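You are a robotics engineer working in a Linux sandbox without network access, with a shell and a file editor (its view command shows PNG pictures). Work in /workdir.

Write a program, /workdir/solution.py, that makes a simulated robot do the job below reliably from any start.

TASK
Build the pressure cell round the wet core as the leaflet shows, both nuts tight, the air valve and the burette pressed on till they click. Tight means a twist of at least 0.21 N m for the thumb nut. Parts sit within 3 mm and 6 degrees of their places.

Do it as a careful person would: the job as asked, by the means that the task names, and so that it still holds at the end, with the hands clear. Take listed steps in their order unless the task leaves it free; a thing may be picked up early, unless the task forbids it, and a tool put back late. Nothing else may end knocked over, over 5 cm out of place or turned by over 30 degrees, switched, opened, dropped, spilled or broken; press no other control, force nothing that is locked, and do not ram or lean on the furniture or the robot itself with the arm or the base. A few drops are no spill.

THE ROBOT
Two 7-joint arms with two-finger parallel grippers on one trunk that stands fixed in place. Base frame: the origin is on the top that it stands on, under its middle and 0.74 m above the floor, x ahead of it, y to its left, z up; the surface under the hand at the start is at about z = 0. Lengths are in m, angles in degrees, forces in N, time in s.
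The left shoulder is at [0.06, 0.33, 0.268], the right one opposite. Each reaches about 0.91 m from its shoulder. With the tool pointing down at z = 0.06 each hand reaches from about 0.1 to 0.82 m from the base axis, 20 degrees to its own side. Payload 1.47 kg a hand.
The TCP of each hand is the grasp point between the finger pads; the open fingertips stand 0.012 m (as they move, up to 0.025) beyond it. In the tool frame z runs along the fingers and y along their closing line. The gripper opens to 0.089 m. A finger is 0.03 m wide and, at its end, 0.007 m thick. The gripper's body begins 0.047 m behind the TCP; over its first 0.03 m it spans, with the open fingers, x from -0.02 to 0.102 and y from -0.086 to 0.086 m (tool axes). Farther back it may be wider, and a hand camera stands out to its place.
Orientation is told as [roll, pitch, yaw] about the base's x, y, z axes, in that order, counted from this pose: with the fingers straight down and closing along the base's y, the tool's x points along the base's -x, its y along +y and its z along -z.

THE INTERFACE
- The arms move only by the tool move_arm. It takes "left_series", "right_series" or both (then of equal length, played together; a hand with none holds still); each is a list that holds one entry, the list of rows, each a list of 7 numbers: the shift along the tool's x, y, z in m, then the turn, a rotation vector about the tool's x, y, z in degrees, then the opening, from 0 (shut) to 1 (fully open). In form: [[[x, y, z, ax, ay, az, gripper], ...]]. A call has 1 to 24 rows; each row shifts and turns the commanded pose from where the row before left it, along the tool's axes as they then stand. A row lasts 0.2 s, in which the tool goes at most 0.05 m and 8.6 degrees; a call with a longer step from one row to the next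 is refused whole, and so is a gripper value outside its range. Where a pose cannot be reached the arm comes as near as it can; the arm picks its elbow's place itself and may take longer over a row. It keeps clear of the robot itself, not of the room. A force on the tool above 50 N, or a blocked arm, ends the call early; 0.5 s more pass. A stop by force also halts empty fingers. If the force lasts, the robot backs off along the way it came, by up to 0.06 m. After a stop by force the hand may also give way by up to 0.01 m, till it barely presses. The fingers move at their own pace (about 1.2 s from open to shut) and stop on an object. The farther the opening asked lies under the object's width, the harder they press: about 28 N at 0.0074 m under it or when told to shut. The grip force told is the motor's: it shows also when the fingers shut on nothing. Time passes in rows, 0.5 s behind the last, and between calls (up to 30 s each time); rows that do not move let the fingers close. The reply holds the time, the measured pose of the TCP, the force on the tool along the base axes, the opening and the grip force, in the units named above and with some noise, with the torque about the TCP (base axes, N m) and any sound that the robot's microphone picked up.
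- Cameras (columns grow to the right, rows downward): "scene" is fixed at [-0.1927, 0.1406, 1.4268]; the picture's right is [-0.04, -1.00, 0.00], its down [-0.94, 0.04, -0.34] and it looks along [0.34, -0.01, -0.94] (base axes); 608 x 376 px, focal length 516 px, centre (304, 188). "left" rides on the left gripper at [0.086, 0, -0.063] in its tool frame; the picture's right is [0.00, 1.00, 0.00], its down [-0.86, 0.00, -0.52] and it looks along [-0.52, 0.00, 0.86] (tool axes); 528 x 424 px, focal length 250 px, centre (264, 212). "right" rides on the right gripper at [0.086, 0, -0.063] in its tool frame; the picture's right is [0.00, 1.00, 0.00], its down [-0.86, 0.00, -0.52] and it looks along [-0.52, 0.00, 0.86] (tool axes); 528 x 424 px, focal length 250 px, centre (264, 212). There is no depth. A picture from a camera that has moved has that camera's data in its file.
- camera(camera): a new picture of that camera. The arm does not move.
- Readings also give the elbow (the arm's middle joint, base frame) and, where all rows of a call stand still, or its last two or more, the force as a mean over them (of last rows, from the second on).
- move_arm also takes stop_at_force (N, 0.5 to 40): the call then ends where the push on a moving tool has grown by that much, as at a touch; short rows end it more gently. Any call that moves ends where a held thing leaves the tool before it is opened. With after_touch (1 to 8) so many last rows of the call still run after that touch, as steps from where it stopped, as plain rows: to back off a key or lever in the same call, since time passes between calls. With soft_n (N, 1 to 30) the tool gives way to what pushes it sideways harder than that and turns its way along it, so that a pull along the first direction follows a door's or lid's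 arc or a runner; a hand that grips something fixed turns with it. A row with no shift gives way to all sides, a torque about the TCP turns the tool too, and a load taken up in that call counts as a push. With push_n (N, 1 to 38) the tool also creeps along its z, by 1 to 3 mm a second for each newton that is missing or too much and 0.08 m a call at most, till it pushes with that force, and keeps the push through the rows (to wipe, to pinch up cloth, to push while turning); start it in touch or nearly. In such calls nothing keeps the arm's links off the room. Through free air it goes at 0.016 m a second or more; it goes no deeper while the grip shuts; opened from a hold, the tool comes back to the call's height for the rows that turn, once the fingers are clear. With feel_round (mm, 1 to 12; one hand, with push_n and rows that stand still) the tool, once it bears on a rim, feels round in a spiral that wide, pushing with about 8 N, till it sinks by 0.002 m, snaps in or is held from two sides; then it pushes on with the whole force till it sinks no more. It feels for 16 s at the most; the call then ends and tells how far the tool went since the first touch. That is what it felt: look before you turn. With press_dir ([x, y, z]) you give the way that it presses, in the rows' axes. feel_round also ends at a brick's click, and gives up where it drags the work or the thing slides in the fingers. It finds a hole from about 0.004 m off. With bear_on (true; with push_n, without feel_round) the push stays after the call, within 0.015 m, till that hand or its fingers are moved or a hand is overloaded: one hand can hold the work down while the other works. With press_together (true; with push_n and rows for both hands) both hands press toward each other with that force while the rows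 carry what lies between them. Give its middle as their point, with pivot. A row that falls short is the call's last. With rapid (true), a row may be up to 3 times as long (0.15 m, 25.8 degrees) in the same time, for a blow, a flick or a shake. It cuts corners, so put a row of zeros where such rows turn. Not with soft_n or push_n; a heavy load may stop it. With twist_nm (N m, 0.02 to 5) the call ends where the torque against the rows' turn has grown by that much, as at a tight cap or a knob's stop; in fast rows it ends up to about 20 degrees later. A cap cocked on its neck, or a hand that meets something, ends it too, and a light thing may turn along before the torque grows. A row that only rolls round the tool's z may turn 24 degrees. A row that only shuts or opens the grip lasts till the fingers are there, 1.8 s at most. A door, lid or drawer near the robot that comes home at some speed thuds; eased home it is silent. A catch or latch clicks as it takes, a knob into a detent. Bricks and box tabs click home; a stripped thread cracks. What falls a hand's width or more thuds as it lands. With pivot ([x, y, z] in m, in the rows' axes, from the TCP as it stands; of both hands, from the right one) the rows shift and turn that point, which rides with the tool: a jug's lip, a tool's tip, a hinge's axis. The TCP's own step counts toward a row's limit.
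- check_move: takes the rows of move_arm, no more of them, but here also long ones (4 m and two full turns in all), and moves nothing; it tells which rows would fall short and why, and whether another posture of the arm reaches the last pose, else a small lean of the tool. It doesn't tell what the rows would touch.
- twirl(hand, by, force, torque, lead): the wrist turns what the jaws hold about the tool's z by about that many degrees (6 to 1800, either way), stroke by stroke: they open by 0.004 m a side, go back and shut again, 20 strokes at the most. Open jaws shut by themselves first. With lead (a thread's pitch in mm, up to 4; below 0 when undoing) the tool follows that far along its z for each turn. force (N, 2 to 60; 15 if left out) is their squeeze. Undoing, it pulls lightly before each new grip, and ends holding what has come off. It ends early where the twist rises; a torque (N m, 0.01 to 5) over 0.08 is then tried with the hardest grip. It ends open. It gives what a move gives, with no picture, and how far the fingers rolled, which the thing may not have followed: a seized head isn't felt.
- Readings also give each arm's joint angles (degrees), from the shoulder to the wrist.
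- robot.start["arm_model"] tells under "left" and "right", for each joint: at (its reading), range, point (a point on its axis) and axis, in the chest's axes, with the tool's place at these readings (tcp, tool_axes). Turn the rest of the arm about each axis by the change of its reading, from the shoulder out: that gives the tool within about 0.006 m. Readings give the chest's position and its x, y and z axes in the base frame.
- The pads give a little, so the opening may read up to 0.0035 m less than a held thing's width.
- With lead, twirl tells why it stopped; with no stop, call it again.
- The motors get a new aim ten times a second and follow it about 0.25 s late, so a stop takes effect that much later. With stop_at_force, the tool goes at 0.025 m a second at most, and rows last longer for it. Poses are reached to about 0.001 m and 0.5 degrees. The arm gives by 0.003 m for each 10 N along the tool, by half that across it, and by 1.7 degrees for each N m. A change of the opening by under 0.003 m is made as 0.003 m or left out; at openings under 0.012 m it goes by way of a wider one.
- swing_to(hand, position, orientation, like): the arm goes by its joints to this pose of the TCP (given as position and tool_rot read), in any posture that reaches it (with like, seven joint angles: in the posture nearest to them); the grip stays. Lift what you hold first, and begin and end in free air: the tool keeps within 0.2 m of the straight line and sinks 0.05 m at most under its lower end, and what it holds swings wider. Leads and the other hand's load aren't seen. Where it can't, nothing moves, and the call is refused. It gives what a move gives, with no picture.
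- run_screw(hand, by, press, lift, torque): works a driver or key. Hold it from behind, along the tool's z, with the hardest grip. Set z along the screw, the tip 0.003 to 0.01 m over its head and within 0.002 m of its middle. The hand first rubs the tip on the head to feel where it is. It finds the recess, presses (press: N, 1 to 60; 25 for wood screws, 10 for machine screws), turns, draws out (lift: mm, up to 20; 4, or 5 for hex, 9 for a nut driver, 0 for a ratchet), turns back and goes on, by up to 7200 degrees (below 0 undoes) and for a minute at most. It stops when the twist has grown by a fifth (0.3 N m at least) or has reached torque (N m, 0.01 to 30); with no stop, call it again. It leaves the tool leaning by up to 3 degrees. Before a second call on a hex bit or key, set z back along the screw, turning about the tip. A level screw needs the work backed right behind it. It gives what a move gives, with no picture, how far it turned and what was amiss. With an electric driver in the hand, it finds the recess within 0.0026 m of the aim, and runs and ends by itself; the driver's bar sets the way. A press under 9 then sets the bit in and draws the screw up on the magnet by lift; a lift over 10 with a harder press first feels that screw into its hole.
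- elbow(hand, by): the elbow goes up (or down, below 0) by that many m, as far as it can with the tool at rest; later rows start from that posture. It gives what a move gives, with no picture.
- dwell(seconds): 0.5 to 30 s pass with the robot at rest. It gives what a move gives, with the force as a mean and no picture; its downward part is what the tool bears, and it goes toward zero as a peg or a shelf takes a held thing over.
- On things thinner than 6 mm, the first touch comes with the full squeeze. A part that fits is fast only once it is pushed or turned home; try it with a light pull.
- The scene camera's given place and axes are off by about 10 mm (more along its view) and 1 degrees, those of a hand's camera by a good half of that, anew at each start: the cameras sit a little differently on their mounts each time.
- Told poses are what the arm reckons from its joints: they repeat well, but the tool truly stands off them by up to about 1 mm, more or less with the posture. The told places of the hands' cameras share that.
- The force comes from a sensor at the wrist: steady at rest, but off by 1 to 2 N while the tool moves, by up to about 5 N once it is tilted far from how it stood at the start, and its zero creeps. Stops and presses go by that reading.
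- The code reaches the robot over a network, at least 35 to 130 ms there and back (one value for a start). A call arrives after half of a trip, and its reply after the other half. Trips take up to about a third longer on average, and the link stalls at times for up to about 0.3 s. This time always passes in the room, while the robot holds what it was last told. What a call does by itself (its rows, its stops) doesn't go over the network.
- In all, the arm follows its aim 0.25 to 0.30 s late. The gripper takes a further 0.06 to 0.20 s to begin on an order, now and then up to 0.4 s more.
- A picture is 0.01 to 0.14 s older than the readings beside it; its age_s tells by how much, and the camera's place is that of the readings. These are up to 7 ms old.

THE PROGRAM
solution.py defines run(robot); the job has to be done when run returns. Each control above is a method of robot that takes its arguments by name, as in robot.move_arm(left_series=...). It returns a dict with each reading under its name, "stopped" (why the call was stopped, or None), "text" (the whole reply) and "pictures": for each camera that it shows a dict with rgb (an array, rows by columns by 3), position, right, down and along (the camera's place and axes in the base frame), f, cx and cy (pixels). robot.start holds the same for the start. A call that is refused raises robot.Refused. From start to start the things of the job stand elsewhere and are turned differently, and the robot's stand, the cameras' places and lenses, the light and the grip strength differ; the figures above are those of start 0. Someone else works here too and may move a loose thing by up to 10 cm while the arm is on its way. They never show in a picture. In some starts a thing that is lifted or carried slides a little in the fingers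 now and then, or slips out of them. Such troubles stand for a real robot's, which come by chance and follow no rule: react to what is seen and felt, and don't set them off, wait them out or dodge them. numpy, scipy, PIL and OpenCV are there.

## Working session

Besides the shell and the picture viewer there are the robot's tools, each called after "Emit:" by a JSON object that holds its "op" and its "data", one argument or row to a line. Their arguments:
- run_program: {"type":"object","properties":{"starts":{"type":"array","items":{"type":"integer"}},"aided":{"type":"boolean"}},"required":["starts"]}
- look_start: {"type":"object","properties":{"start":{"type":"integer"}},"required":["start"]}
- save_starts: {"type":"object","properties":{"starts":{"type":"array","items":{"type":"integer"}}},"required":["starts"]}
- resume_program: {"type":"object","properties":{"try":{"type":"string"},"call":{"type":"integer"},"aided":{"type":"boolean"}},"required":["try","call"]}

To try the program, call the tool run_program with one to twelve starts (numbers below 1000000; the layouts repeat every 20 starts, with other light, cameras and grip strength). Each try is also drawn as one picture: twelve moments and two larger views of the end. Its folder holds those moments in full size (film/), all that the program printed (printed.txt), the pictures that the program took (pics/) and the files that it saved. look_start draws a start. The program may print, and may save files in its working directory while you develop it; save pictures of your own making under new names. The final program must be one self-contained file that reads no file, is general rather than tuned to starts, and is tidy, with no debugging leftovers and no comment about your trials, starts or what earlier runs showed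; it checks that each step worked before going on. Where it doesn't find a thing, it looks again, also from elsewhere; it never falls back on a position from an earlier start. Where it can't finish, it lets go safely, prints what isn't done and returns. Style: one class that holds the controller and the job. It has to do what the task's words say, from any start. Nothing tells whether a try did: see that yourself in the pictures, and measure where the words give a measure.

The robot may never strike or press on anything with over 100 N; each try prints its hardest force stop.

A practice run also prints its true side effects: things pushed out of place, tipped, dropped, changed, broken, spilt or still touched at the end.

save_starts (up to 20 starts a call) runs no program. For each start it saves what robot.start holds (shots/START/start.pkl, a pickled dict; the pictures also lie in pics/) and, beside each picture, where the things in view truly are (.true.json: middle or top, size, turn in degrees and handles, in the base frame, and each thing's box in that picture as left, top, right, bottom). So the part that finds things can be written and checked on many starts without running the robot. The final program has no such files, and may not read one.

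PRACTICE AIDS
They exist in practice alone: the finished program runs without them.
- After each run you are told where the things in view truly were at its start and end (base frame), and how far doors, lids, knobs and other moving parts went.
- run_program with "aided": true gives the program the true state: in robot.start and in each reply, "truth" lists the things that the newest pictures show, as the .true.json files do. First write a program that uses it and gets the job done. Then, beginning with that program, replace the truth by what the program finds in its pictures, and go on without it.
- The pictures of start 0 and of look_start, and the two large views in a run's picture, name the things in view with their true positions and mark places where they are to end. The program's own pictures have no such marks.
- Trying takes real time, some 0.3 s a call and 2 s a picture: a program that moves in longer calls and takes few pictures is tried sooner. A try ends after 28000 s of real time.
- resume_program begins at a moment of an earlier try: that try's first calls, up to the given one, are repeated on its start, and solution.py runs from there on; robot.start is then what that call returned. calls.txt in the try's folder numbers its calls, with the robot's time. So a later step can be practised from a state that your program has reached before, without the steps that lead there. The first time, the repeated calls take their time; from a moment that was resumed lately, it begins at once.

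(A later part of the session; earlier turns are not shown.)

```bash
cd /workdir; sed -n 1,700p solution.py
```

```text
"""Builds the pressure cell round the wet core, in the order of the leaflet.

Poses are 4x4 matrices in the base frame. A shape is a list of solids in its
own frame, and a body is a (pose, shape) pair. The same shapes serve to find
things in pictures and to keep the arms clear of them.
"""
import re
from collections import namedtuple
from dataclasses import make_dataclass
from itertools import chain, islice, product
from operator import itemgetter
from types import SimpleNamespace

import cv2
import numpy as np
from scipy.sparse.csgraph import dijkstra
from scipy.spatial.transform import Rotation

Solid = namedtuple("Solid", "middle half bore paint")

# A pixel carries one bit for each paint that it may show. The ranges are those of
# its lightness, redness and blueness, as logarithms against the green table.
TABLE, PAPER, BLUE, GREY, TAN, CREAM, BRASS, YELLOW, RED, BLACK, SOIL, STEEL, ANY = (1 << bit for bit in range(13))
TONES = {PAPER: ((-0.3, 2), (0.08, 0.22), (0.06, 0.24)), BLUE: ((-3, 2), (-2, 0.12), (0.38, 3)),
         GREY: ((-1.5, 0.6), (0, 0.15), (0.1, 0.32)), TAN: ((-1.1, 0.5), (0.25, 0.42), (-0.34, -0.08)),
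         CREAM: ((-0.8, 2), (0.13, 0.31), (-0.22, 0.1)), BRASS: ((-2, 2), (0.05, 0.55), (-3, -0.28)),
         RED: ((-3, 1), (0.68, 3), (-0.6, 0.3)), BLACK: ((-4, -0.65), (-0.2, 0.22), (-0.35, 0.3)),
         SOIL: ((-2, -0.3), (0.42, 0.7), (-0.55, -0.1)), STEEL: ((-1.4, 2), (0.05, 0.3), (-0.28, 0.32)),
         YELLOW: ((-1.2, 1), (0.15, 0.45), (-3, -0.4))}
GREENS = np.linspace(-0.24, 0.12, 37), np.linspace(-0.52, -0.16, 37)
CELL = 0.004
GROUND = np.stack(np.meshgrid(np.arange(-0.2, 1.0, CELL), np.arange(-0.6, 0.8, CELL), 0), -1)[:, :, 0]


def box(x0, x1, y0, y1, z0, z1, paint=ANY):
    low, high = np.array([x0, y0, z0], float), np.array([x1, y1, z1], float)
    return Solid((low + high) / 2, abs(high - low) / 2, None, paint)


def tube(radius, z0, z1, paint=ANY, bore=0.0, x=0.0):
    return box(x - radius, x + radius, -radius, radius, z0, z1, paint)._replace(bore=bore)


def pose(x=0.0, y=0.0, z=0.0, yaw=0.0, pitch=0.0, roll=0.0):
    result = np.eye(4)
    result[:3, :3] = Rotation.from_euler("xyz", [roll, pitch, yaw], degrees=True).as_matrix()
    result[:3, 3] = x, y, z
    return result


def nudge(step):
    """The pose of a shift and a rotation vector."""
    result = np.eye(4)
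    result[:3, :3] = Rotation.from_rotvec(step[3:]).as_matrix()
    result[:3, 3] = step[:3]
    return result


def carry(frame, points):
    return points @ np.swapaxes(frame[..., :3, :3], -1, -2) + frame[..., None, :3, 3]


def length(vectors):
    return np.linalg.norm(vectors, axis=-1)


def extent(shape):
    return max(length(solid.middle) + length(solid.half) for solid in shape)


def height(shape):
    return max(solid.middle[2] + solid.half[2] for solid in shape)


def heading(vector):
    return np.degrees(np.arctan2(vector[1], vector[0]))


def incline(frame):
    return np.degrees(np.arccos(np.clip(frame[2, 2], -1, 1)))


def wrap(degrees):
    return (degrees + 180) % 360 - 180


def about(point, change):
    """A change of pose, taken about a point in the room's axes."""
    return pose(*point) @ change @ pose(*-point)


inverse, first = np.linalg.inv, itemgetter(0)

HANDS = ("left", "right")
DOWN = pose(pitch=180)
FULL_OPENING = 0.0889
YAWS = range(0, 360, 15)
ARM_BALLS, MOST_BUMPS = 27, 5
STUD_X, PORT_X = 0.0475, 0.106
THREAD_MM, FREE_RUN = 1.0, 1900
TWIST_ASKED, TWIST_ENOUGH = 0.3, 0.23
TAPS = [np.eye(4)] + [pose(yaw=360 * i / count) @ pose(radius) @ pose(yaw=-360 * i / count)
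                      for radius, count in ((0.001, 6), (0.0019, 11), (0.0028, 16)) for i in range(count)]

REST = np.array([0.0, -52, 0, 107, 0, 125, 0])
SURVEY = (("right", 0.42, 0.08, 70), ("right", 0.13, -0.14, 170), ("left", 0.55, 0.28, -60),
          ("left", 0.28, 0.48, -120), ("left", 0.2, 0.15, -150))
WIDER_SURVEY = (("left", 0.72, 0.3, 0), ("left", 0.55, 0.55, 30), ("right", 0.3, -0.2, 100),
                ("right", 0.05, -0.12, 150), ("left", 0.1, 0.15, -120), ("right", 0.45, 0.1, 0))

FOOT = [tube(0.066, 0, 0.02), box(-0.125, -0.04, -0.055, 0.055, 0, 0.055)]
POST = [tube(0.046, 0, 0.04), box(-0.04, 0.04, -0.03, 0.03, 0.04, 0.085),
        box(-0.125, 0.055, -0.026, 0.026, 0.085, 0.115), box(-0.02, 0.016, -0.017, 0.017, 0.115, 1.2)]
BASE = [box(-0.075, 0.1357, -0.05, 0.05, 0, 0.007, BLUE),
        box(-0.063, 0.063, -0.0385, 0.0385, 0.007, 0.033, GREY), tube(0.0284, 0.0328, 0.033, GREY),
        tube(0.013, 0.007, 0.026, x=PORT_X), tube(0.003, 0.026, 0.037, x=PORT_X),
        tube(0.003, 0.033, 0.126, x=STUD_X), tube(0.003, 0.033, 0.126, x=-STUD_X),
        box(-0.098, -0.075, -0.012, 0.012, 0, 0.004), box(0.1357, 0.1587, -0.012, 0.012, 0, 0.004)]
SHEET = [box(-0.21, 0.21, 0, 0.3, -0.002, 0, PAPER)]
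SHEET_LEAN, SHEET_FOLD = pose(roll=62), pose(y=0.3, roll=-141)

# pinch: the height on the axis that the pads take; low: how far over the part's lowest point the fingertips
# stay; width and wide: the opening on it and round it; wall: how far off the axis a ring is taken;
# final: whether the part can go onto its seat in this hold, or only be shifted.
Hold = namedtuple("Hold", "pinch low width wide wall final", defaults=(0, True))
# yaw: the side from which the tool comes; tilt: its lean about the closing line; aside: its shift along the pads.
Style = namedtuple("Style", "hold yaw tilt aside", defaults=(0, 0))
# seats: (x, z) of its foot on the base; lead: how far over its seat it meets what it goes into or onto.
Kind = make_dataclass("Kind", "name shape hold seats lead".split(), eq=False)

DISC = Kind("porous disc", [tube(0.0268, 0, 0.0105, TAN)], Hold(0.008, 0.0055, 0.053, 0.067), [(0, 0.030)], 0.004)
SLEEVE = Kind("seal sleeve", [tube(0.030, 0, 0.0145, BLACK, 0.0278)],
              Hold(0.012, 0.0085, 0.007, 0.022, 0.0266), [(0, 0.034)], 0.0065)
CORE = Kind("wet core", [tube(0.0267, 0, 0.050, STEEL), tube(0.025, 0.0499, 0.0503, SOIL)],
            Hold(0.036, 0.024, 0.053, 0.067), [(0, 0.041)], 0.0075)
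COLLAR = Kind("seal collar", [tube(0.030, 0.0085, 0.013, RED, 0.0225), tube(0.030, 0, 0.0085, RED, 0.028)],
              Hold(0.011, 0.009, 0.013, 0.028, 0.0234), [(0, 0.0825)], 0.0085)
HEAD = Kind("cell head", [tube(0.030, 0, 0.012, CREAM), tube(0.014, 0.012, 0.026, CREAM),
                          tube(0.0048, 0.026, 0.036), box(-0.04, 0.04, -0.0065, 0.0065, 0.0004, 0.0116, CREAM),
                          *(tube(0.011, 0, 0.012, CREAM, 0.0036, x) for x in (STUD_X, -STUD_X))],
            Hold(0.02, 0.014, 0.028, 0.042), [(0, 0.096)], 0.031)
SPACER = Kind("spacer", [tube(0.010, 0, 0.0098, STEEL, 0.004)],
              Hold(0.007, 0.002, 0.020, 0.034), [(STUD_X, 0.108), (-STUD_X, 0.108)], 0.019)
NUT = Kind("thumb nut", [tube(0.014, 0.005, 0.016, BRASS, 0.0032), tube(0.007, 0, 0.005, BRASS, 0.0032)],
           Hold(0.010, 0.003, 0.027, 0.041), [(STUD_X, 0.124), (-STUD_X, 0.124)], 0.003)
VALVE = Kind("air valve", [tube(0.011, 0, 0.028, BLUE), tube(0.006, 0.028, 0.033, BRASS),
                           tube(0.0034, 0.033, 0.045, BRASS)], Hold(0.024, 0.008, 0.022, 0.036), [(0, 0.122)], 0.01)
BURETTE = Kind("burette", [tube(0.013, 0, 0.02, BRASS), tube(0.0085, 0.02, 0.12), tube(0.0096, 0.12, 0.128, YELLOW)],
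               Hold(0.085, 0.068, 0.017, 0.04), [(PORT_X, 0.028)], 0.01)
VALVE_BY_ENDS = Hold(0.0225, 0.002, 0.045, 0.057, final=False)
SHALLOW = (DISC, SLEEVE, COLLAR)
KINDS = (DISC, SLEEVE, CORE, COLLAR, HEAD, SPACER, NUT, VALVE, BURETTE)
CLICKING = (VALVE, BURETTE)
SEARCH_ORDER = (HEAD, CORE, DISC, COLLAR, SLEEVE, VALVE, BURETTE, NUT, SPACER)


class Unfinished(Exception):
    """A step that could not be done."""


class CellBuilder:
    """The controller and the job."""

    def __init__(self, robot):
        self.robot, self.reply = robot, robot.start
        self.chest = np.array(robot.start["chest position"], float)
        self.arms = {}
        for hand, side in zip(HANDS, (1, -1)):
            model = robot.start["arm_model"][hand]
            self.arms[hand] = SimpleNamespace(
                model=model, side=side, shoulder=self.chest + model["point"][1], aim=self.tool(hand),
                opening=min(self.width(hand), FULL_OPENING), load=None, parked=False,
                mount=inverse(self.tool(hand)) @ self.camera_pose(robot.start["pictures"][hand]))
        self.greens = dict.fromkeys(("scene", *HANDS), 0)
        self.overview = self.make_view("scene", robot.start["pictures"]["scene"])
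        self.base = self.leaflet = None
        self.table = np.ones(GROUND.shape[:2], bool)
        self.floor, self.clicked, self.bumps = 0.28, False, 0
        self.walls, self.views = [], []
        self.parts = [SimpleNamespace(kind=kind, shape=kind.shape, hold=kind.hold, pose=None, last=None, grasp=None,
                                      reach=None, fallen=False, askew=False, seated=False)
                      for kind in SEARCH_ORDER for _ in kind.seats]

    @staticmethod
    def camera_pose(picture):
        result = pose(*picture["position"])
        axes = np.transpose([picture["right"], picture["down"], picture["along"]])
        result[:3, :3] = Rotation.from_matrix(axes).as_matrix()
        return result

    def fixtures(self):
        """The robot's own stand and, once it is found, the leaflet."""
        result = [(np.eye(4), POST)] + [(pose(*arm.shoulder[:2]), FOOT) for arm in self.arms.values()]
        if self.leaflet is not None:
            result += [(self.leaflet, SHEET), (self.leaflet @ SHEET_FOLD, SHEET)]
        return result

    def bodies(self, without=()):
        """What stands on the table, as far as it is known."""
        result = [(part.pose, part.shape) for part in self.parts
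                  if part.pose is not None and part.grasp is None and not any(part is skipped for skipped in without)]
        return result + self.fixtures() + [(self.base, BASE)] * (self.base is not None)

    # ------------------------------------------------------------ geometry

    @staticmethod
    def distance(points, bodies):
        """Signed distance from each point to the nearest of the bodies."""
        nearest = np.full(points.shape[:-1], 1.0)
        for frame, shape in bodies:
            local = (points - frame[:3, 3]) @ frame[:3, :3]
            near = length(local) < extent(shape) + 0.15
            local, least = local[near], nearest[near]
            for middle, half, bore, _ in shape:
                out = abs(local - middle)
                if bore is None:
                    out -= half
                else:
                    radius = length(out[:, :2])
                    side = np.maximum(radius - half[0], bore - radius if bore else -1)
                    out = np.stack([side, out[:, 2] - half[2]], -1)
                least = np.minimum(least, length(np.maximum(out, 0)) + np.minimum(out.max(-1), 0))
            nearest[near] = least
        return nearest

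    @staticmethod
    def trace(eye, rays, bodies, grow=0.0):
        """After how many lengths each ray from the eye meets a body, grown by so much, and the paint there."""
        depths, paints = np.full(len(rays), np.inf), np.zeros(len(rays), np.uint16)
        units = rays / length(rays)[:, None]
        for frame, shape in bodies:
            origin = (eye - frame[:3, 3]) @ frame[:3, :3]
            passing = origin @ origin - (units @ (frame[:3, 3] - eye)) ** 2
            near = np.flatnonzero(passing < (extent(shape) + abs(grow)) ** 2)
            ray = rays[near] @ frame[:3, :3] + 1e-12
            flat = (ray[:, :2] ** 2).sum(1)
            for middle, half, bore, paint in shape if len(near) else ():
                start = origin - middle
                a, b = (-half - grow - start) / ray, (half + grow - start) / ray
                enter, leave = np.maximum(np.minimum(a, b).max(1), 0), np.maximum(a, b).min(1)
                if bore is not None:
                    closest = -(ray[:, :2] @ start[:2]) / flat
                    miss = start[:2] @ start[:2] - closest ** 2 * flat
                    outer, inner = (np.sqrt(np.maximum(r * r - miss, 0) / flat)
                                    for r in (half[0] + grow, max(bore - grow, 0) if bore else 0))
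                    enter, leave = np.maximum(enter, closest - outer), np.minimum(leave, closest + outer)
                    enter = np.where(abs(enter - closest) < inner, closest + inner, enter)
                hit = (enter < leave) & (enter < depths[near]) & (half.min() + grow > 0)
                depths[near[hit]], paints[near[hit]] = enter[hit], paint
        return depths, paints

    @staticmethod
    def balls(shape):
        """Rows of (x, y, z, radius) that roughly fill a shape."""
        rows = []
        for middle, half, bore, _ in shape:
            radius = half.min()
            spans = [np.linspace(radius - h, h - radius, int(np.ceil(1.2 * (h / radius - 1))) + 1) for h in half]
            rows += [[*(middle + at), radius] for at in product(*spans)
                     if bore is None or np.hypot(*at[:2]) <= half[0] - radius + 0.002]
        return np.array(rows)

    @staticmethod
    def fingertip(opening):
        """How far the fingertips stand beyond the TCP."""
        return np.sqrt(0.055 ** 2 - (opening / 2 - 0.009) ** 2) - 0.03

    def finger_shape(self, opening):
        pad, tip = opening / 2, self.fingertip(opening)
        return [solid for side in (-1, 1) for solid in (
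            box(-0.015, 0.015, side * pad, side * (pad + 0.007), tip - 0.016, tip),
            box(-0.015, 0.015, side * pad, side * (pad + 0.0135), tip - 0.055, tip - 0.014),
            box(-0.016, 0.016, side * (pad + 0.006), side * (pad + 0.028), tip - 0.07, tip - 0.042),
            box(-0.016, 0.016, side * (pad + 0.012), side * (pad + 0.045), -0.085, -0.042))]

    def hand_shape(self, hand, opening):
        x, y, z = self.arms[hand].mount[:3, 3]
        return self.finger_shape(opening) + [
            box(-0.023, 0.035, -0.052, 0.052, -0.067, -0.046), box(-0.023, 0.029, -0.052, 0.052, -0.1, -0.047),
            box(-0.038, 0.038, -0.04, 0.04, -0.17, -0.085), box(-0.058, -0.03, -0.019, 0.019, -0.122, -0.08),
            box(0.03, x, -0.012, 0.012, -0.14, -0.1),
            box(x - 0.02, x + 0.025, y - 0.025, y + 0.025, z - 0.045, z + 0.012)]

    # ---------------------------------------------------------- kinematics

    def forward(self, hand, joints):
        """Tool poses, joint axes and points on these axes for rows of joint angles."""
        model = self.arms[hand].model
        turn = np.tile(np.eye(3), (len(joints), 1, 1))
        shift = np.tile(self.chest, (len(joints), 1))
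        axes, points = [], []
        for axis, point, angle in zip(model["axis"], model["point"], np.radians(joints - model["at"]).T):
            axes.append(turn @ axis)
            points.append(turn @ point + shift)
            turn = Rotation.from_rotvec(axes[-1] * angle[:, None]).as_matrix() @ turn
            shift = points[-1] - turn @ point
        tool = np.tile(np.eye(4), (len(joints), 1, 1))
< truncated lines 298-435 >
...3, 3] - arm.aim[:3, 3]
        if stopped and "row's line" in self.reply["text"] and length(way) > 1e-4:
            goal = pose(*way * ((reached - goal)[:3, 3] @ way) / (way @ way)) @ goal
        elif stopped:
            goal = reached
        astray = length((reached - goal)[:3, 3]) > 0.005 or abs(reached - goal).max() > 0.04
        arm.aim = reached if astray else goal
        return not (stopped or astray)

    def settle(self, hand, goal):
        """Takes the tool to a pose and works off what it falls short; returns how far its aim is off."""
        offset = np.zeros(3)
        for _ in range(3):
            self.move(hand, pose(*offset) @ goal, rest=1)
            error = (goal - self.tool(hand))[:3, 3]
            if not 0.0002 < length(error[:2]) < 0.003:
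                break
            offset += 0.8 * error
        return pose(*(self.arms[hand].aim - self.tool(hand))[:3, 3])

    def bumped(self):
        return "force" in (self.reply["stopped"] or "")

    def rise(self, hand, hold):
        """Lifts the tool clear of the work; where it catches, it is eased out a little to one side or another."""
        goal = self.above(self.arms[hand].aim, hold)
        self.move(hand, goal)
        caught = self.tool(hand)
        for shift in TAPS[-16::4]:
            if self.bumped():
                self.move(hand, shift @ caught, 0.002, force=8)
                self.move(hand, shift @ goal, 0.005, force=12)

    def grip(self, hand, opening):
        """Sets the fingers and returns the opening that they come to."""
        arm = self.arms[hand]
        arm.opening = float(np.clip(opening, 0, FULL_OPENING))
        if self.play(hand, [[0] * 6 + [arm.opening / FULL_OPENING]]):
            arm.aim = self.tool(hand)
        return self.width(hand)

    def width(self, hand):
        return float(self.read(hand, "gripper_width"))

    def swing(self, hand, joints, goal=None):
        goal = self.forward(hand, joints[None])[0][0] if goal is None else goal
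        angles = Rotation.from_matrix((goal @ DOWN)[:3, :3]).as_euler("xyz", degrees=True)
        try:
            self.reply = self.robot.swing_to(hand=hand, position=goal[:3, 3].tolist(), orientation=angles.tolist(),
                                             like=joints.tolist())
        except self.robot.Refused:
            return False
        self.bumps += self.bumped()
        arrived = not self.reply["stopped"] and length((self.tool(hand) - goal)[:3, 3]) < 0.005
        self.arms[hand].aim = goal if arrived else self.tool(hand)
        return arrived

    def vias(self, hand, ends):
        """Postures by which the arm might get from one posture to another."""
        tools = self.forward(hand, ends)[0]
        raised = self.postures(hand, [pose(z=z) @ tool for z in (0.08, 0.17) for tool in tools], np.tile(ends, (2, 1)))
        folded = [[bearing, shoulder, 0, elbow, 0, 180 - shoulder - elbow, roll]
                  for bearing in np.linspace(*ends[:, 0], 3) for roll in np.linspace(*ends[:, 6], 3)
                  for shoulder, elbow in ((-35, 120), (-10, 95), (5, 70))]
        scatter = np.random.default_rng(0).uniform([-15, -45, -40, -20, -70], [15, 10, 10, 20, 70], (120, 5))
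        strewn = np.linspace(*ends, len(scatter))
        strewn[:, [0, 1, 3, 5, 6]] += scatter
        strewn[:, 5] -= scatter[:, 1] + scatter[:, 2]
        vias, (low, high) = np.vstack([raised, folded, strewn]), np.transpose(self.arms[hand].model["range"])
        return vias[((vias > low + 4) & (vias < high - 4)).all(1)]

    def routes(self, hand, end):
        """Yields lists of postures that lead to the end through free air, the short ones first."""
        arm, start = self.arms[hand], self.joints(hand)
        load, known = arm.load and (arm.load.grasp, arm.load.shape), {}

        def gaps(joints):
            return self.clearance(hand, joints, self.width(hand), load, floor=self.floor)

        def free(i, j, margin):
            """Whether a swing keeps this margin, or nearly what the nearer of its ends has."""
            if (i, j) not in known:
                known[i, j] = gaps(np.linspace(nodes[i], nodes[j], int(abs(nodes[j] - nodes[i]).max() / 5) + 3))
            return known[i, j].min() > min(margin, known[i, j][[0, -1]].min() - 0.003)

        nodes = np.array([start, end])
        if free(0, 1, 0.025):
            yield [end]
        nodes = np.vstack([nodes, self.vias(hand, nodes)])
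        nodes = nodes[(gaps(nodes) > 0.015) | (np.arange(len(nodes)) < 2)]
        for margin in (0.025, 0.008):
            costs = length(nodes[:, None] - nodes) + 60
            for _ in range(300):
                onward, path = dijkstra(costs, indices=1, return_predecessors=True)[1], [0]
                if onward[0] < 0:
                    break
                while path[-1] != 1:
                    path.append(onward[path[-1]])
                legs = sorted(zip(path, path[1:]), key=lambda leg: leg not in known)
                blocked = next((leg for leg in legs if not free(*leg, margin)), None)
                if blocked is None:
                    yield list(nodes[path[1:]])
                i, j = blocked or legs[0]
                costs[i, j] = costs[j, i] = np.inf

    def swing_along(self, hand, joints, goal=None):
        """Swings the arm to a posture through free air; False where no way is found or the arm is stopped."""
        if self.bumps >= MOST_BUMPS:
            return False
        for route in islice(self.routes(hand, joints), 3):
            before, vias = self.joints(hand), []
            for start, end in zip([before] + route, route):
                vias += list(np.linspace(start, end, int(abs(end - start)[0] / 70) + 2)[1:])
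            if all(self.swing(hand, via) for via in vias[:-1]) and self.swing(hand, joints, goal):
                return True
            if abs(self.joints(hand) - before).max() > 1:
                break
        return False

    def park(self, hand):
        """Draws an arm back over its own foot."""
        arm = self.arms[hand]
        if not arm.parked:
            rests = np.array([[bearing, *REST[1:6], roll] for bearing in range(-45, 46, 15)
                              for roll in (self.joints(hand)[6], -130, 0, 130)])
            merits = np.minimum(self.clearance(hand, rests, arm.opening, planning=True), 0.08)
            merits -= 2e-4 * abs(rests[:, 0]) + 3e-5 * abs(rests[:, 6] - self.joints(hand)[6])
            arm.parked = any(self.swing_along(hand, rests[best]) for best in np.argsort(-merits)[:3])
        return arm.parked

    def travel(self, hand, joints, goal):
        """Parks the other arm and swings this one to a tool pose, in the given posture."""
        if not self.park(self.other(hand)) and not self.arms[hand].load and self.park(hand):
            self.park(self.other(hand))
        self.arms[hand].parked = False
        return self.swing_along(hand, joints, goal)

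    def look_at(self, hand, target, distance, bearing, slant):
        """Takes a picture of a point from about this side; None where no such place is free."""
        goals = [pose(*target, bearing + turn, -lean) @ DOWN @ pose(z=-distance - back, yaw=90)
                 @ inverse(self.arms[hand].mount)
                 for turn in (0, 20, -20, 45, -45, 80, -80, 130, -130, 180)
                 for back in (0, 0.06) for lean in (slant, 25, 40)]
        joints = self.postures(hand, goals)
        gaps = self.clearance(hand, joints, self.arms[hand].opening, planning=True, floor=self.floor)
        for best in np.flatnonzero(gaps > 0.03)[:12:4]:
            if self.travel(hand, joints[best], goals[best]):
                return self.look(hand)
        return None

    # ------------------------------------------------------------ planning

    @staticmethod
    def stance(frame):
        """1 for a part that stands upright, 0 for one that lies and -1 for one that is upside down."""
        return round(frame[2, 2])

    def styles(self, part):
        """Ways to take a part, with what each costs."""
        hold, stance = part.kind.hold, self.stance(part.pose)
        hold = hold._replace(final=not part.askew)
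        deep = hold._replace(low=0.002)
        if stance == 0:
            ways = [(deep, 0, 0)]
            if part.kind is VALVE:
                ways += [(deep._replace(pinch=0.013, final=False), 0, 0.1), (VALVE_BY_ENDS, 90, 0.3),
                         (VALVE_BY_ENDS._replace(low=0.0085), 90, 0.5)]
            return {Style(each, yaw + turn, tilt): cost + abs(tilt - 38) / 200
                    for each, yaw, cost in ways for turn in (0, 180) for tilt in range(-50, 51, 5)}
        hold = hold if stance == 1 else deep
        leaning = deep._replace(final=False) if part.kind in SHALLOW else hold
        ways = [(hold, 0, 0)] + [(hold, 0, aside) for aside in (0.009, -0.009) if not hold.wall]
        ways += [(leaning, tilt, 0) for tilt in (15, -15, 30, -30, 45, -45) if not hold.wall or abs(tilt) < 45]
        return {Style(each, yaw, tilt, aside): abs(tilt) / 40 + 70 * abs(aside)
                for yaw in YAWS for each, tilt, aside in ways}

    def grasp_pose(self, part, style):
        """The tool pose that takes a part in this style."""
        (hold, yaw, tilt, aside), stance = style, self.stance(part.pose)
        depth = {1: hold.pinch, 0: part.shape[0].half[0], -1: height(part.shape) - hold.pinch}[stance] - hold.low
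        cos, sin = np.cos(np.radians(tilt)), abs(np.sin(np.radians(tilt)))
        aside += 0 if hold.wall else np.sign(tilt) * np.clip(0.015 - depth / (cos + sin), 0, 0.011)
        along = self.fingertip(hold.width) - (depth - (0.015 - abs(aside)) * sin) / cos
        bearing, lean = heading(part.pose[:, 2]), incline(part.pose) - 90 * (1 - stance)
        level = pose(*(part.pose @ pose(z=hold.pinch))[:3, 3], bearing, lean) @ pose(yaw=-bearing * abs(stance))
        return level @ pose(yaw=yaw, pitch=tilt) @ DOWN @ pose(aside, -hold.wall, -along)

    @staticmethod
    def above(tool, hold):
        """The pose over a tool pose from which the arm may swing with a part."""
        return pose(z=max(0.195 + hold.low - tool[2, 3], 0.08)) @ tool

    def rate(self, hand, tools, part, hold, opening):
        """For tool poses at the work: a merit up to 2, or -inf where they won't do, and the posture above."""
        alive, gaps, strain = np.arange(len(tools)), np.full(len(tools), 0.025), np.zeros(len(tools))
        stages = [[pose(z=z) @ tool for tool in tools] for z in (0.001, 0.025, 0.06)]
        postures, seeds = np.zeros((len(tools), 7)), None
        for goals in np.array(stages + [[self.above(tool, hold) for tool in tools]]):
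            joints = postures[alive] = self.postures(hand, goals[alive], seeds)
            gaps[alive] = np.minimum(gaps[alive], self.clearance(hand, joints, opening, None, [part], planning=True))
            beyond = np.c_[55 - joints[:, 3], joints[:, 3] - 160, abs(joints[:, 6]) - 150, 20 - abs(joints[:, 5])]
            strain[alive] = np.fmax(strain[alive], np.maximum(beyond, 0).sum(1))
            alive = np.flatnonzero(gaps > 0.001)
            seeds = postures[alive]
        effort = abs(np.nan_to_num(postures) - self.joints(hand)).max(1) / 2000
        return np.where(gaps > 0.001, 1 + gaps / 0.025 - strain / 100 - effort, -np.inf), postures

    def placings(self, hand, part, hold, grasp, goals):
        """(merit, goal, posture above it) for the goals at which a hand can set a part down, the best first."""
        tools = goals @ inverse(grasp)
        usable = (tools[:, 2, 2] < -0.4) & (hold.final | (goals[:, 2, 3] < 0.029))
        if not usable.any():
            return []
        merits, postures = self.rate(hand, tools[usable], part, hold, hold.wide - 0.005)
        return sorted((row for row in zip(merits, goals[usable], postures) if row[0] > 0), key=first, reverse=True)

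    def destinations(self, part, seat):
        """Yields sets of poses for a part, the better sets first.

        They are at its seat, upright at clear spots, lying there so that it can be stood up next, and lying anyhow.
        """
        yield np.array([seat @ pose(yaw=yaw) for yaw in ((0, 180) if part.kind is HEAD else YAWS)])
        inside = CELL * cv2.distanceTransform(np.pad(self.table, 1).astype(np.uint8), cv2.DIST_L2, 3)[1:-1, 1:-1]
        merit = np.minimum(np.minimum(self.distance(GROUND, self.bodies([part])), inside - 0.05), 0.08)
        merit -= 0.15 * length(GROUND - self.base[:3, 3])
        for arm in self.arms.values():
            merit -= np.maximum(0.28 - length(GROUND - arm.shoulder * [1, 1, 0]), 0)
        spots = []
        for _ in range(3):
            spots.append(GROUND.reshape(-1, 3)[merit.argmax()])
            merit[length(GROUND - spots[-1]) < 0.1] = -np.inf
        yield np.array([pose(*spot, yaw) for spot in spots for yaw in YAWS])
        if self.stance(part.pose) < 1:
            goals = np.array([pose(*spot, yaw) @ self.laid(part.kind) for spot in spots for yaw in YAWS])
            style = Style(part.kind.hold._replace(low=0.002), 0, 40)
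            tools = [self.grasp_pose(SimpleNamespace(pose=goal, shape=part.shape), style) for goal in goals]
            yield goals[np.max([self.rate(hand, tools, part, style.hold, style.hold.wide)[0] for hand in HANDS], 0) > 0]
            yield goals

    def plan(self, part, seat, shunned):
        """The hand and style to take a part with, so that it can be set down too, and the posture over it; or None."""
        costs, options = self.styles(part), []
        for hand, hold in product(HANDS, {style.hold for style in costs}):
            styles = [style for style in costs if style.hold == hold and (hand, style) not in shunned]
            tools = [self.grasp_pose(part, style) for style in styles]
            if styles:
                merits, postures = self.rate(hand, tools, part, hold, hold.wide)
                options += [(merit - costs[style] - 0.1 * self.arms[hand].parked, hand, style, tool, posture)
                            for merit, style, tool, posture in zip(merits, styles, tools, postures) if merit > -np.inf]
        options.sort(key=first, reverse=True)
        round_about = self.stance(part.pose) and part.kind is not HEAD
        for goals in self.destinations(part, seat):
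            best, known = (-np.inf,), {}
            for merit, hand, style, tool, posture in options:
                key = hand, style._replace(yaw=0) if round_about else style
                if merit + 1.9 > best[0] and key not in known:
                    known[key] = self.placings(hand, part, style.hold, inverse(tool) @ part.pose, goals)
                    if known[key]:
                        best = max(best, (merit + known[key][0][0], hand, style, posture), key=first)
            if best[0] > -np.inf:
                return best[1:]
        return None

    # ------------------------------------------------------------ pictures

    def table_hue(self, name, hues):
```

```bash
cd /workdir; sed -n 296,437p solution.py
```

```text
            shift = points[-1] - turn @ point
        tool = np.tile(np.eye(4), (len(joints), 1, 1))
        tool[:, :3, :3] = turn @ np.transpose(model["tool_axes"])
        tool[:, :3, 3] = turn @ model["tcp"] + shift
        return tool, np.stack(axes, 1), np.stack(points, 1)

    def postures(self, hand, goals, seeds=None):
        """Joint angles with the elbow up for each tool pose; NaN where there are none."""
        arm, goals = self.arms[hand], np.array(goals)
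        low, high = np.transpose(arm.model["range"])
        result = np.full((len(goals), 7), np.nan)
        for forearm in (0, 70, -70) if seeds is None else (None,):
            todo = np.isnan(result[:, 0]) & ((not forearm) | (goals[:, 2, 2] > -0.99))
            goal = goals[todo]
            if not len(goal):
                continue
            if seeds is None:
                wrist = goal[:, :3, 3] - 0.25 * goal[:, :3, 2] - arm.shoulder
                joints = np.tile([0.0, 0, 0, 110, forearm, 70, 0], (len(goal), 1))
                joints[:, 0] = -arm.side * heading(wrist.T)
                twist = np.swapaxes(self.forward(hand, joints)[0], 1, 2)[:, :3, :3] @ goal[:, :3, :3]
                joints[:, 6] = heading(twist[:, :2, 1].T) - 90
                joints[:, 6] *= -arm.side
            else:
                joints = np.nan_to_num(seeds)
            for _ in range(30):
                tool, axes, points = self.forward(hand, joints)
                turn = Rotation.from_matrix(goal[:, :3, :3] @ np.swapaxes(tool[:, :3, :3], 1, 2)).as_rotvec()
                error = np.hstack([goal[:, :3, 3] - tool[:, :3, 3], 0.3 * turn])
                if length(error).max() < 2e-4:
                    break
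                slope = np.concatenate([np.cross(axes, tool[:, None, :3, 3] - points), 0.3 * axes], -1)
                slope[:, 2] = 0
                step = slope @ np.linalg.solve(np.swapaxes(slope, 1, 2) @ slope + 1e-4 * np.eye(6), error[..., None])
                joints += np.degrees(step[..., 0] / np.maximum(abs(step).max(1) / 0.5, 1))
            if seeds is None:
                joints = wrap(joints)
            good = (length(error) < 1e-3) & (joints > low + 4).all(1) & (joints < high - 4).all(1)
            good &= (joints[:, 3] > 28) & (abs(joints[:, 4]) < 115)
            result[np.flatnonzero(todo)[good]] = joints[good]
        return result

    def arm_balls(self, hand, joints, opening, load=None):
        """Ball middles for each posture, and radii, from the arm's foot out to the fingers and their load."""
        tool, axes, points = self.forward(hand, joints)
        side, along = self.arms[hand].side, tool[:, :3, 2]
        shoulder, elbow, wrist, flange = (points[:, i] for i in (1, 3, 5, 6))
        upper = (points[:, 2] - shoulder) / 0.293
        fore = axes[:, 4] * np.sign((axes[:, 4] * (wrist - elbow)).sum(1))[:, None]
        bulge1, bulge3, bulge5 = -0.07 * side * axes[:, 1], 0.075 * side * axes[:, 3], 0.055 * side * axes[:, 5]
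        links = [(shoulder * [1, 1, 0], shoulder, 6, 0.052),
                 (shoulder + bulge1, shoulder + bulge1 + 0.12 * upper, 3, 0.05),
                 (shoulder + 0.14 * upper, shoulder + 0.24 * upper, 3, 0.05),
                 (elbow, elbow + bulge3, 2, 0.046),
                 (wrist - 0.25 * fore + bulge3, wrist - 0.25 * fore, 2, 0.046),
                 (wrist - 0.2 * fore, wrist - 0.15 * fore, 2, 0.044),
                 (wrist - 0.1 * fore + bulge5, wrist + bulge5, 3, 0.04),
                 (wrist, flange - 0.11 * along, 2, 0.046),
                 (flange - 0.06 * along, flange + 0.06 * along, 4, 0.042)]
        gripper = self.balls(self.hand_shape(hand, opening))
        middles = [np.linspace(a, b, count, axis=1) for a, b, count, _ in links] + [carry(tool, gripper[:, :3])]
        radii = [np.full(count, radius) for _, _, count, radius in links] + [gripper[:, 3]]
        if load:
            filling = self.balls(load[1])
            middles.append(carry(tool @ load[0], filling[:, :3]))
            radii.append(filling[:, 3])
        return np.concatenate(middles, 1), np.concatenate(radii)

    @staticmethod
    def ball_gap(middles, radii, other_middles, other_radii):
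        squares = ((middles ** 2).sum(-1)[..., None] + (other_middles ** 2).sum(-1)[..., None, :]
                   - 2 * middles @ np.swapaxes(other_middles, -1, -2))
        return (np.sqrt(np.maximum(squares, 0)) - radii[:, None] - other_radii).min((-1, -2))

    def clearance(self, hand, joints, opening, load=None, without=(), planning=False, floor=0.0):
        """The least gap to the room, the things and the robot itself in each posture; -1 for none.

        Down at the work, where no floor is given, the fingers' gaps count threefold.
        In planning, the other arm is taken to be parked.
        """
        result = np.full(len(joints), -1.0)
        valid = ~np.isnan(joints).any(1)
        if not valid.any():
            return result
        middles, radii = self.arm_balls(hand, joints[valid], opening, load)
        moving, slim = middles[:, 6:], radii[6:] < 0.009
        gaps = self.distance(moving, self.bodies(without))
        for normal, offset in self.walls:
            gaps = np.minimum(gaps, offset - moving[..., :2] @ normal)
        gaps[:, 6:] = np.minimum(gaps, moving[..., 2] - floor + 0.05 * slim)[:, 6:]
        gaps -= radii[6:]
        gaps[:, slim] *= 1 if floor else 3
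        own = self.ball_gap(middles[:, 18:], radii[18:], middles[:, :12], radii[:12])
        other = self.other(hand)
        posture = REST if planning and not self.arms[other].parked else self.joints(other)
        other_middles, other_radii = self.arm_balls(other, posture[None], self.arms[other].opening)
        foreign = self.ball_gap(middles, radii, other_middles[0], other_radii)
        result[valid] = np.minimum(gaps.min(1), np.minimum(own, foreign - 0.03))
        return result

    # -------------------------------------------------------------- motion

    @staticmethod
    def other(hand):
        return HANDS[hand == "left"]

    def read(self, hand, name):
        return np.array(self.reply[f"{hand}_{name}"], float)

    def tool(self, hand):
        roll, pitch, yaw = self.read(hand, "tool_rot")
        return pose(*self.read(hand, "position"), yaw, pitch, roll) @ DOWN

    def joints(self, hand):
        return self.read(hand, "joint angles")

    def rows_to(self, hand, goal, step, start=None):
        arm = self.arms[hand]
        change = inverse(arm.aim if start is None else start) @ goal
        turn = Rotation.from_matrix(change[:3, :3]).as_rotvec()
        count = int(np.ceil(max(length(change[:3, 3]) / step, np.degrees(length(turn)) / 8, 1)))
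        shifts = Rotation.from_rotvec(-np.outer(np.arange(count) / count, turn)).apply(change[:3, 3] / count)
        return [[*shift, *np.degrees(turn / count), arm.opening / FULL_OPENING] for shift in shifts]

    def play(self, hand, rows, **options):
        """Runs rows and returns why they were stopped, or None."""
        for at in range(0, len(rows), 24):
            series = [np.array(rows[at:at + 24], float).tolist()]
            self.reply = self.robot.move_arm(**{hand + "_series": series}, **options)
            self.clicked |= any(word in str(self.reply.get("heard")) for word in ("snap", "click"))
            if self.reply["stopped"]:
                break
        return self.reply["stopped"]

    def move(self, hand, goal, step=0.04, force=None, rest=0):
        """Takes the tool straight to a pose; True if it got there, False if it was stopped."""
        arm = self.arms[hand]
        rows = self.rows_to(hand, goal, step) + [[0] * 6 + [arm.opening / FULL_OPENING]] * rest
        stopped = self.play(hand, rows, **({"stop_at_force": force} if force else {}))
        reached, way = self.tool(hand), goal[:3, 3] - arm.aim[:3, 3]
        if stopped and "row's line" in self.reply["text"] and length(way) > 1e-4:
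            goal = pose(*way * ((reached - goal)[:3, 3] @ way) / (way @ way)) @ goal
```

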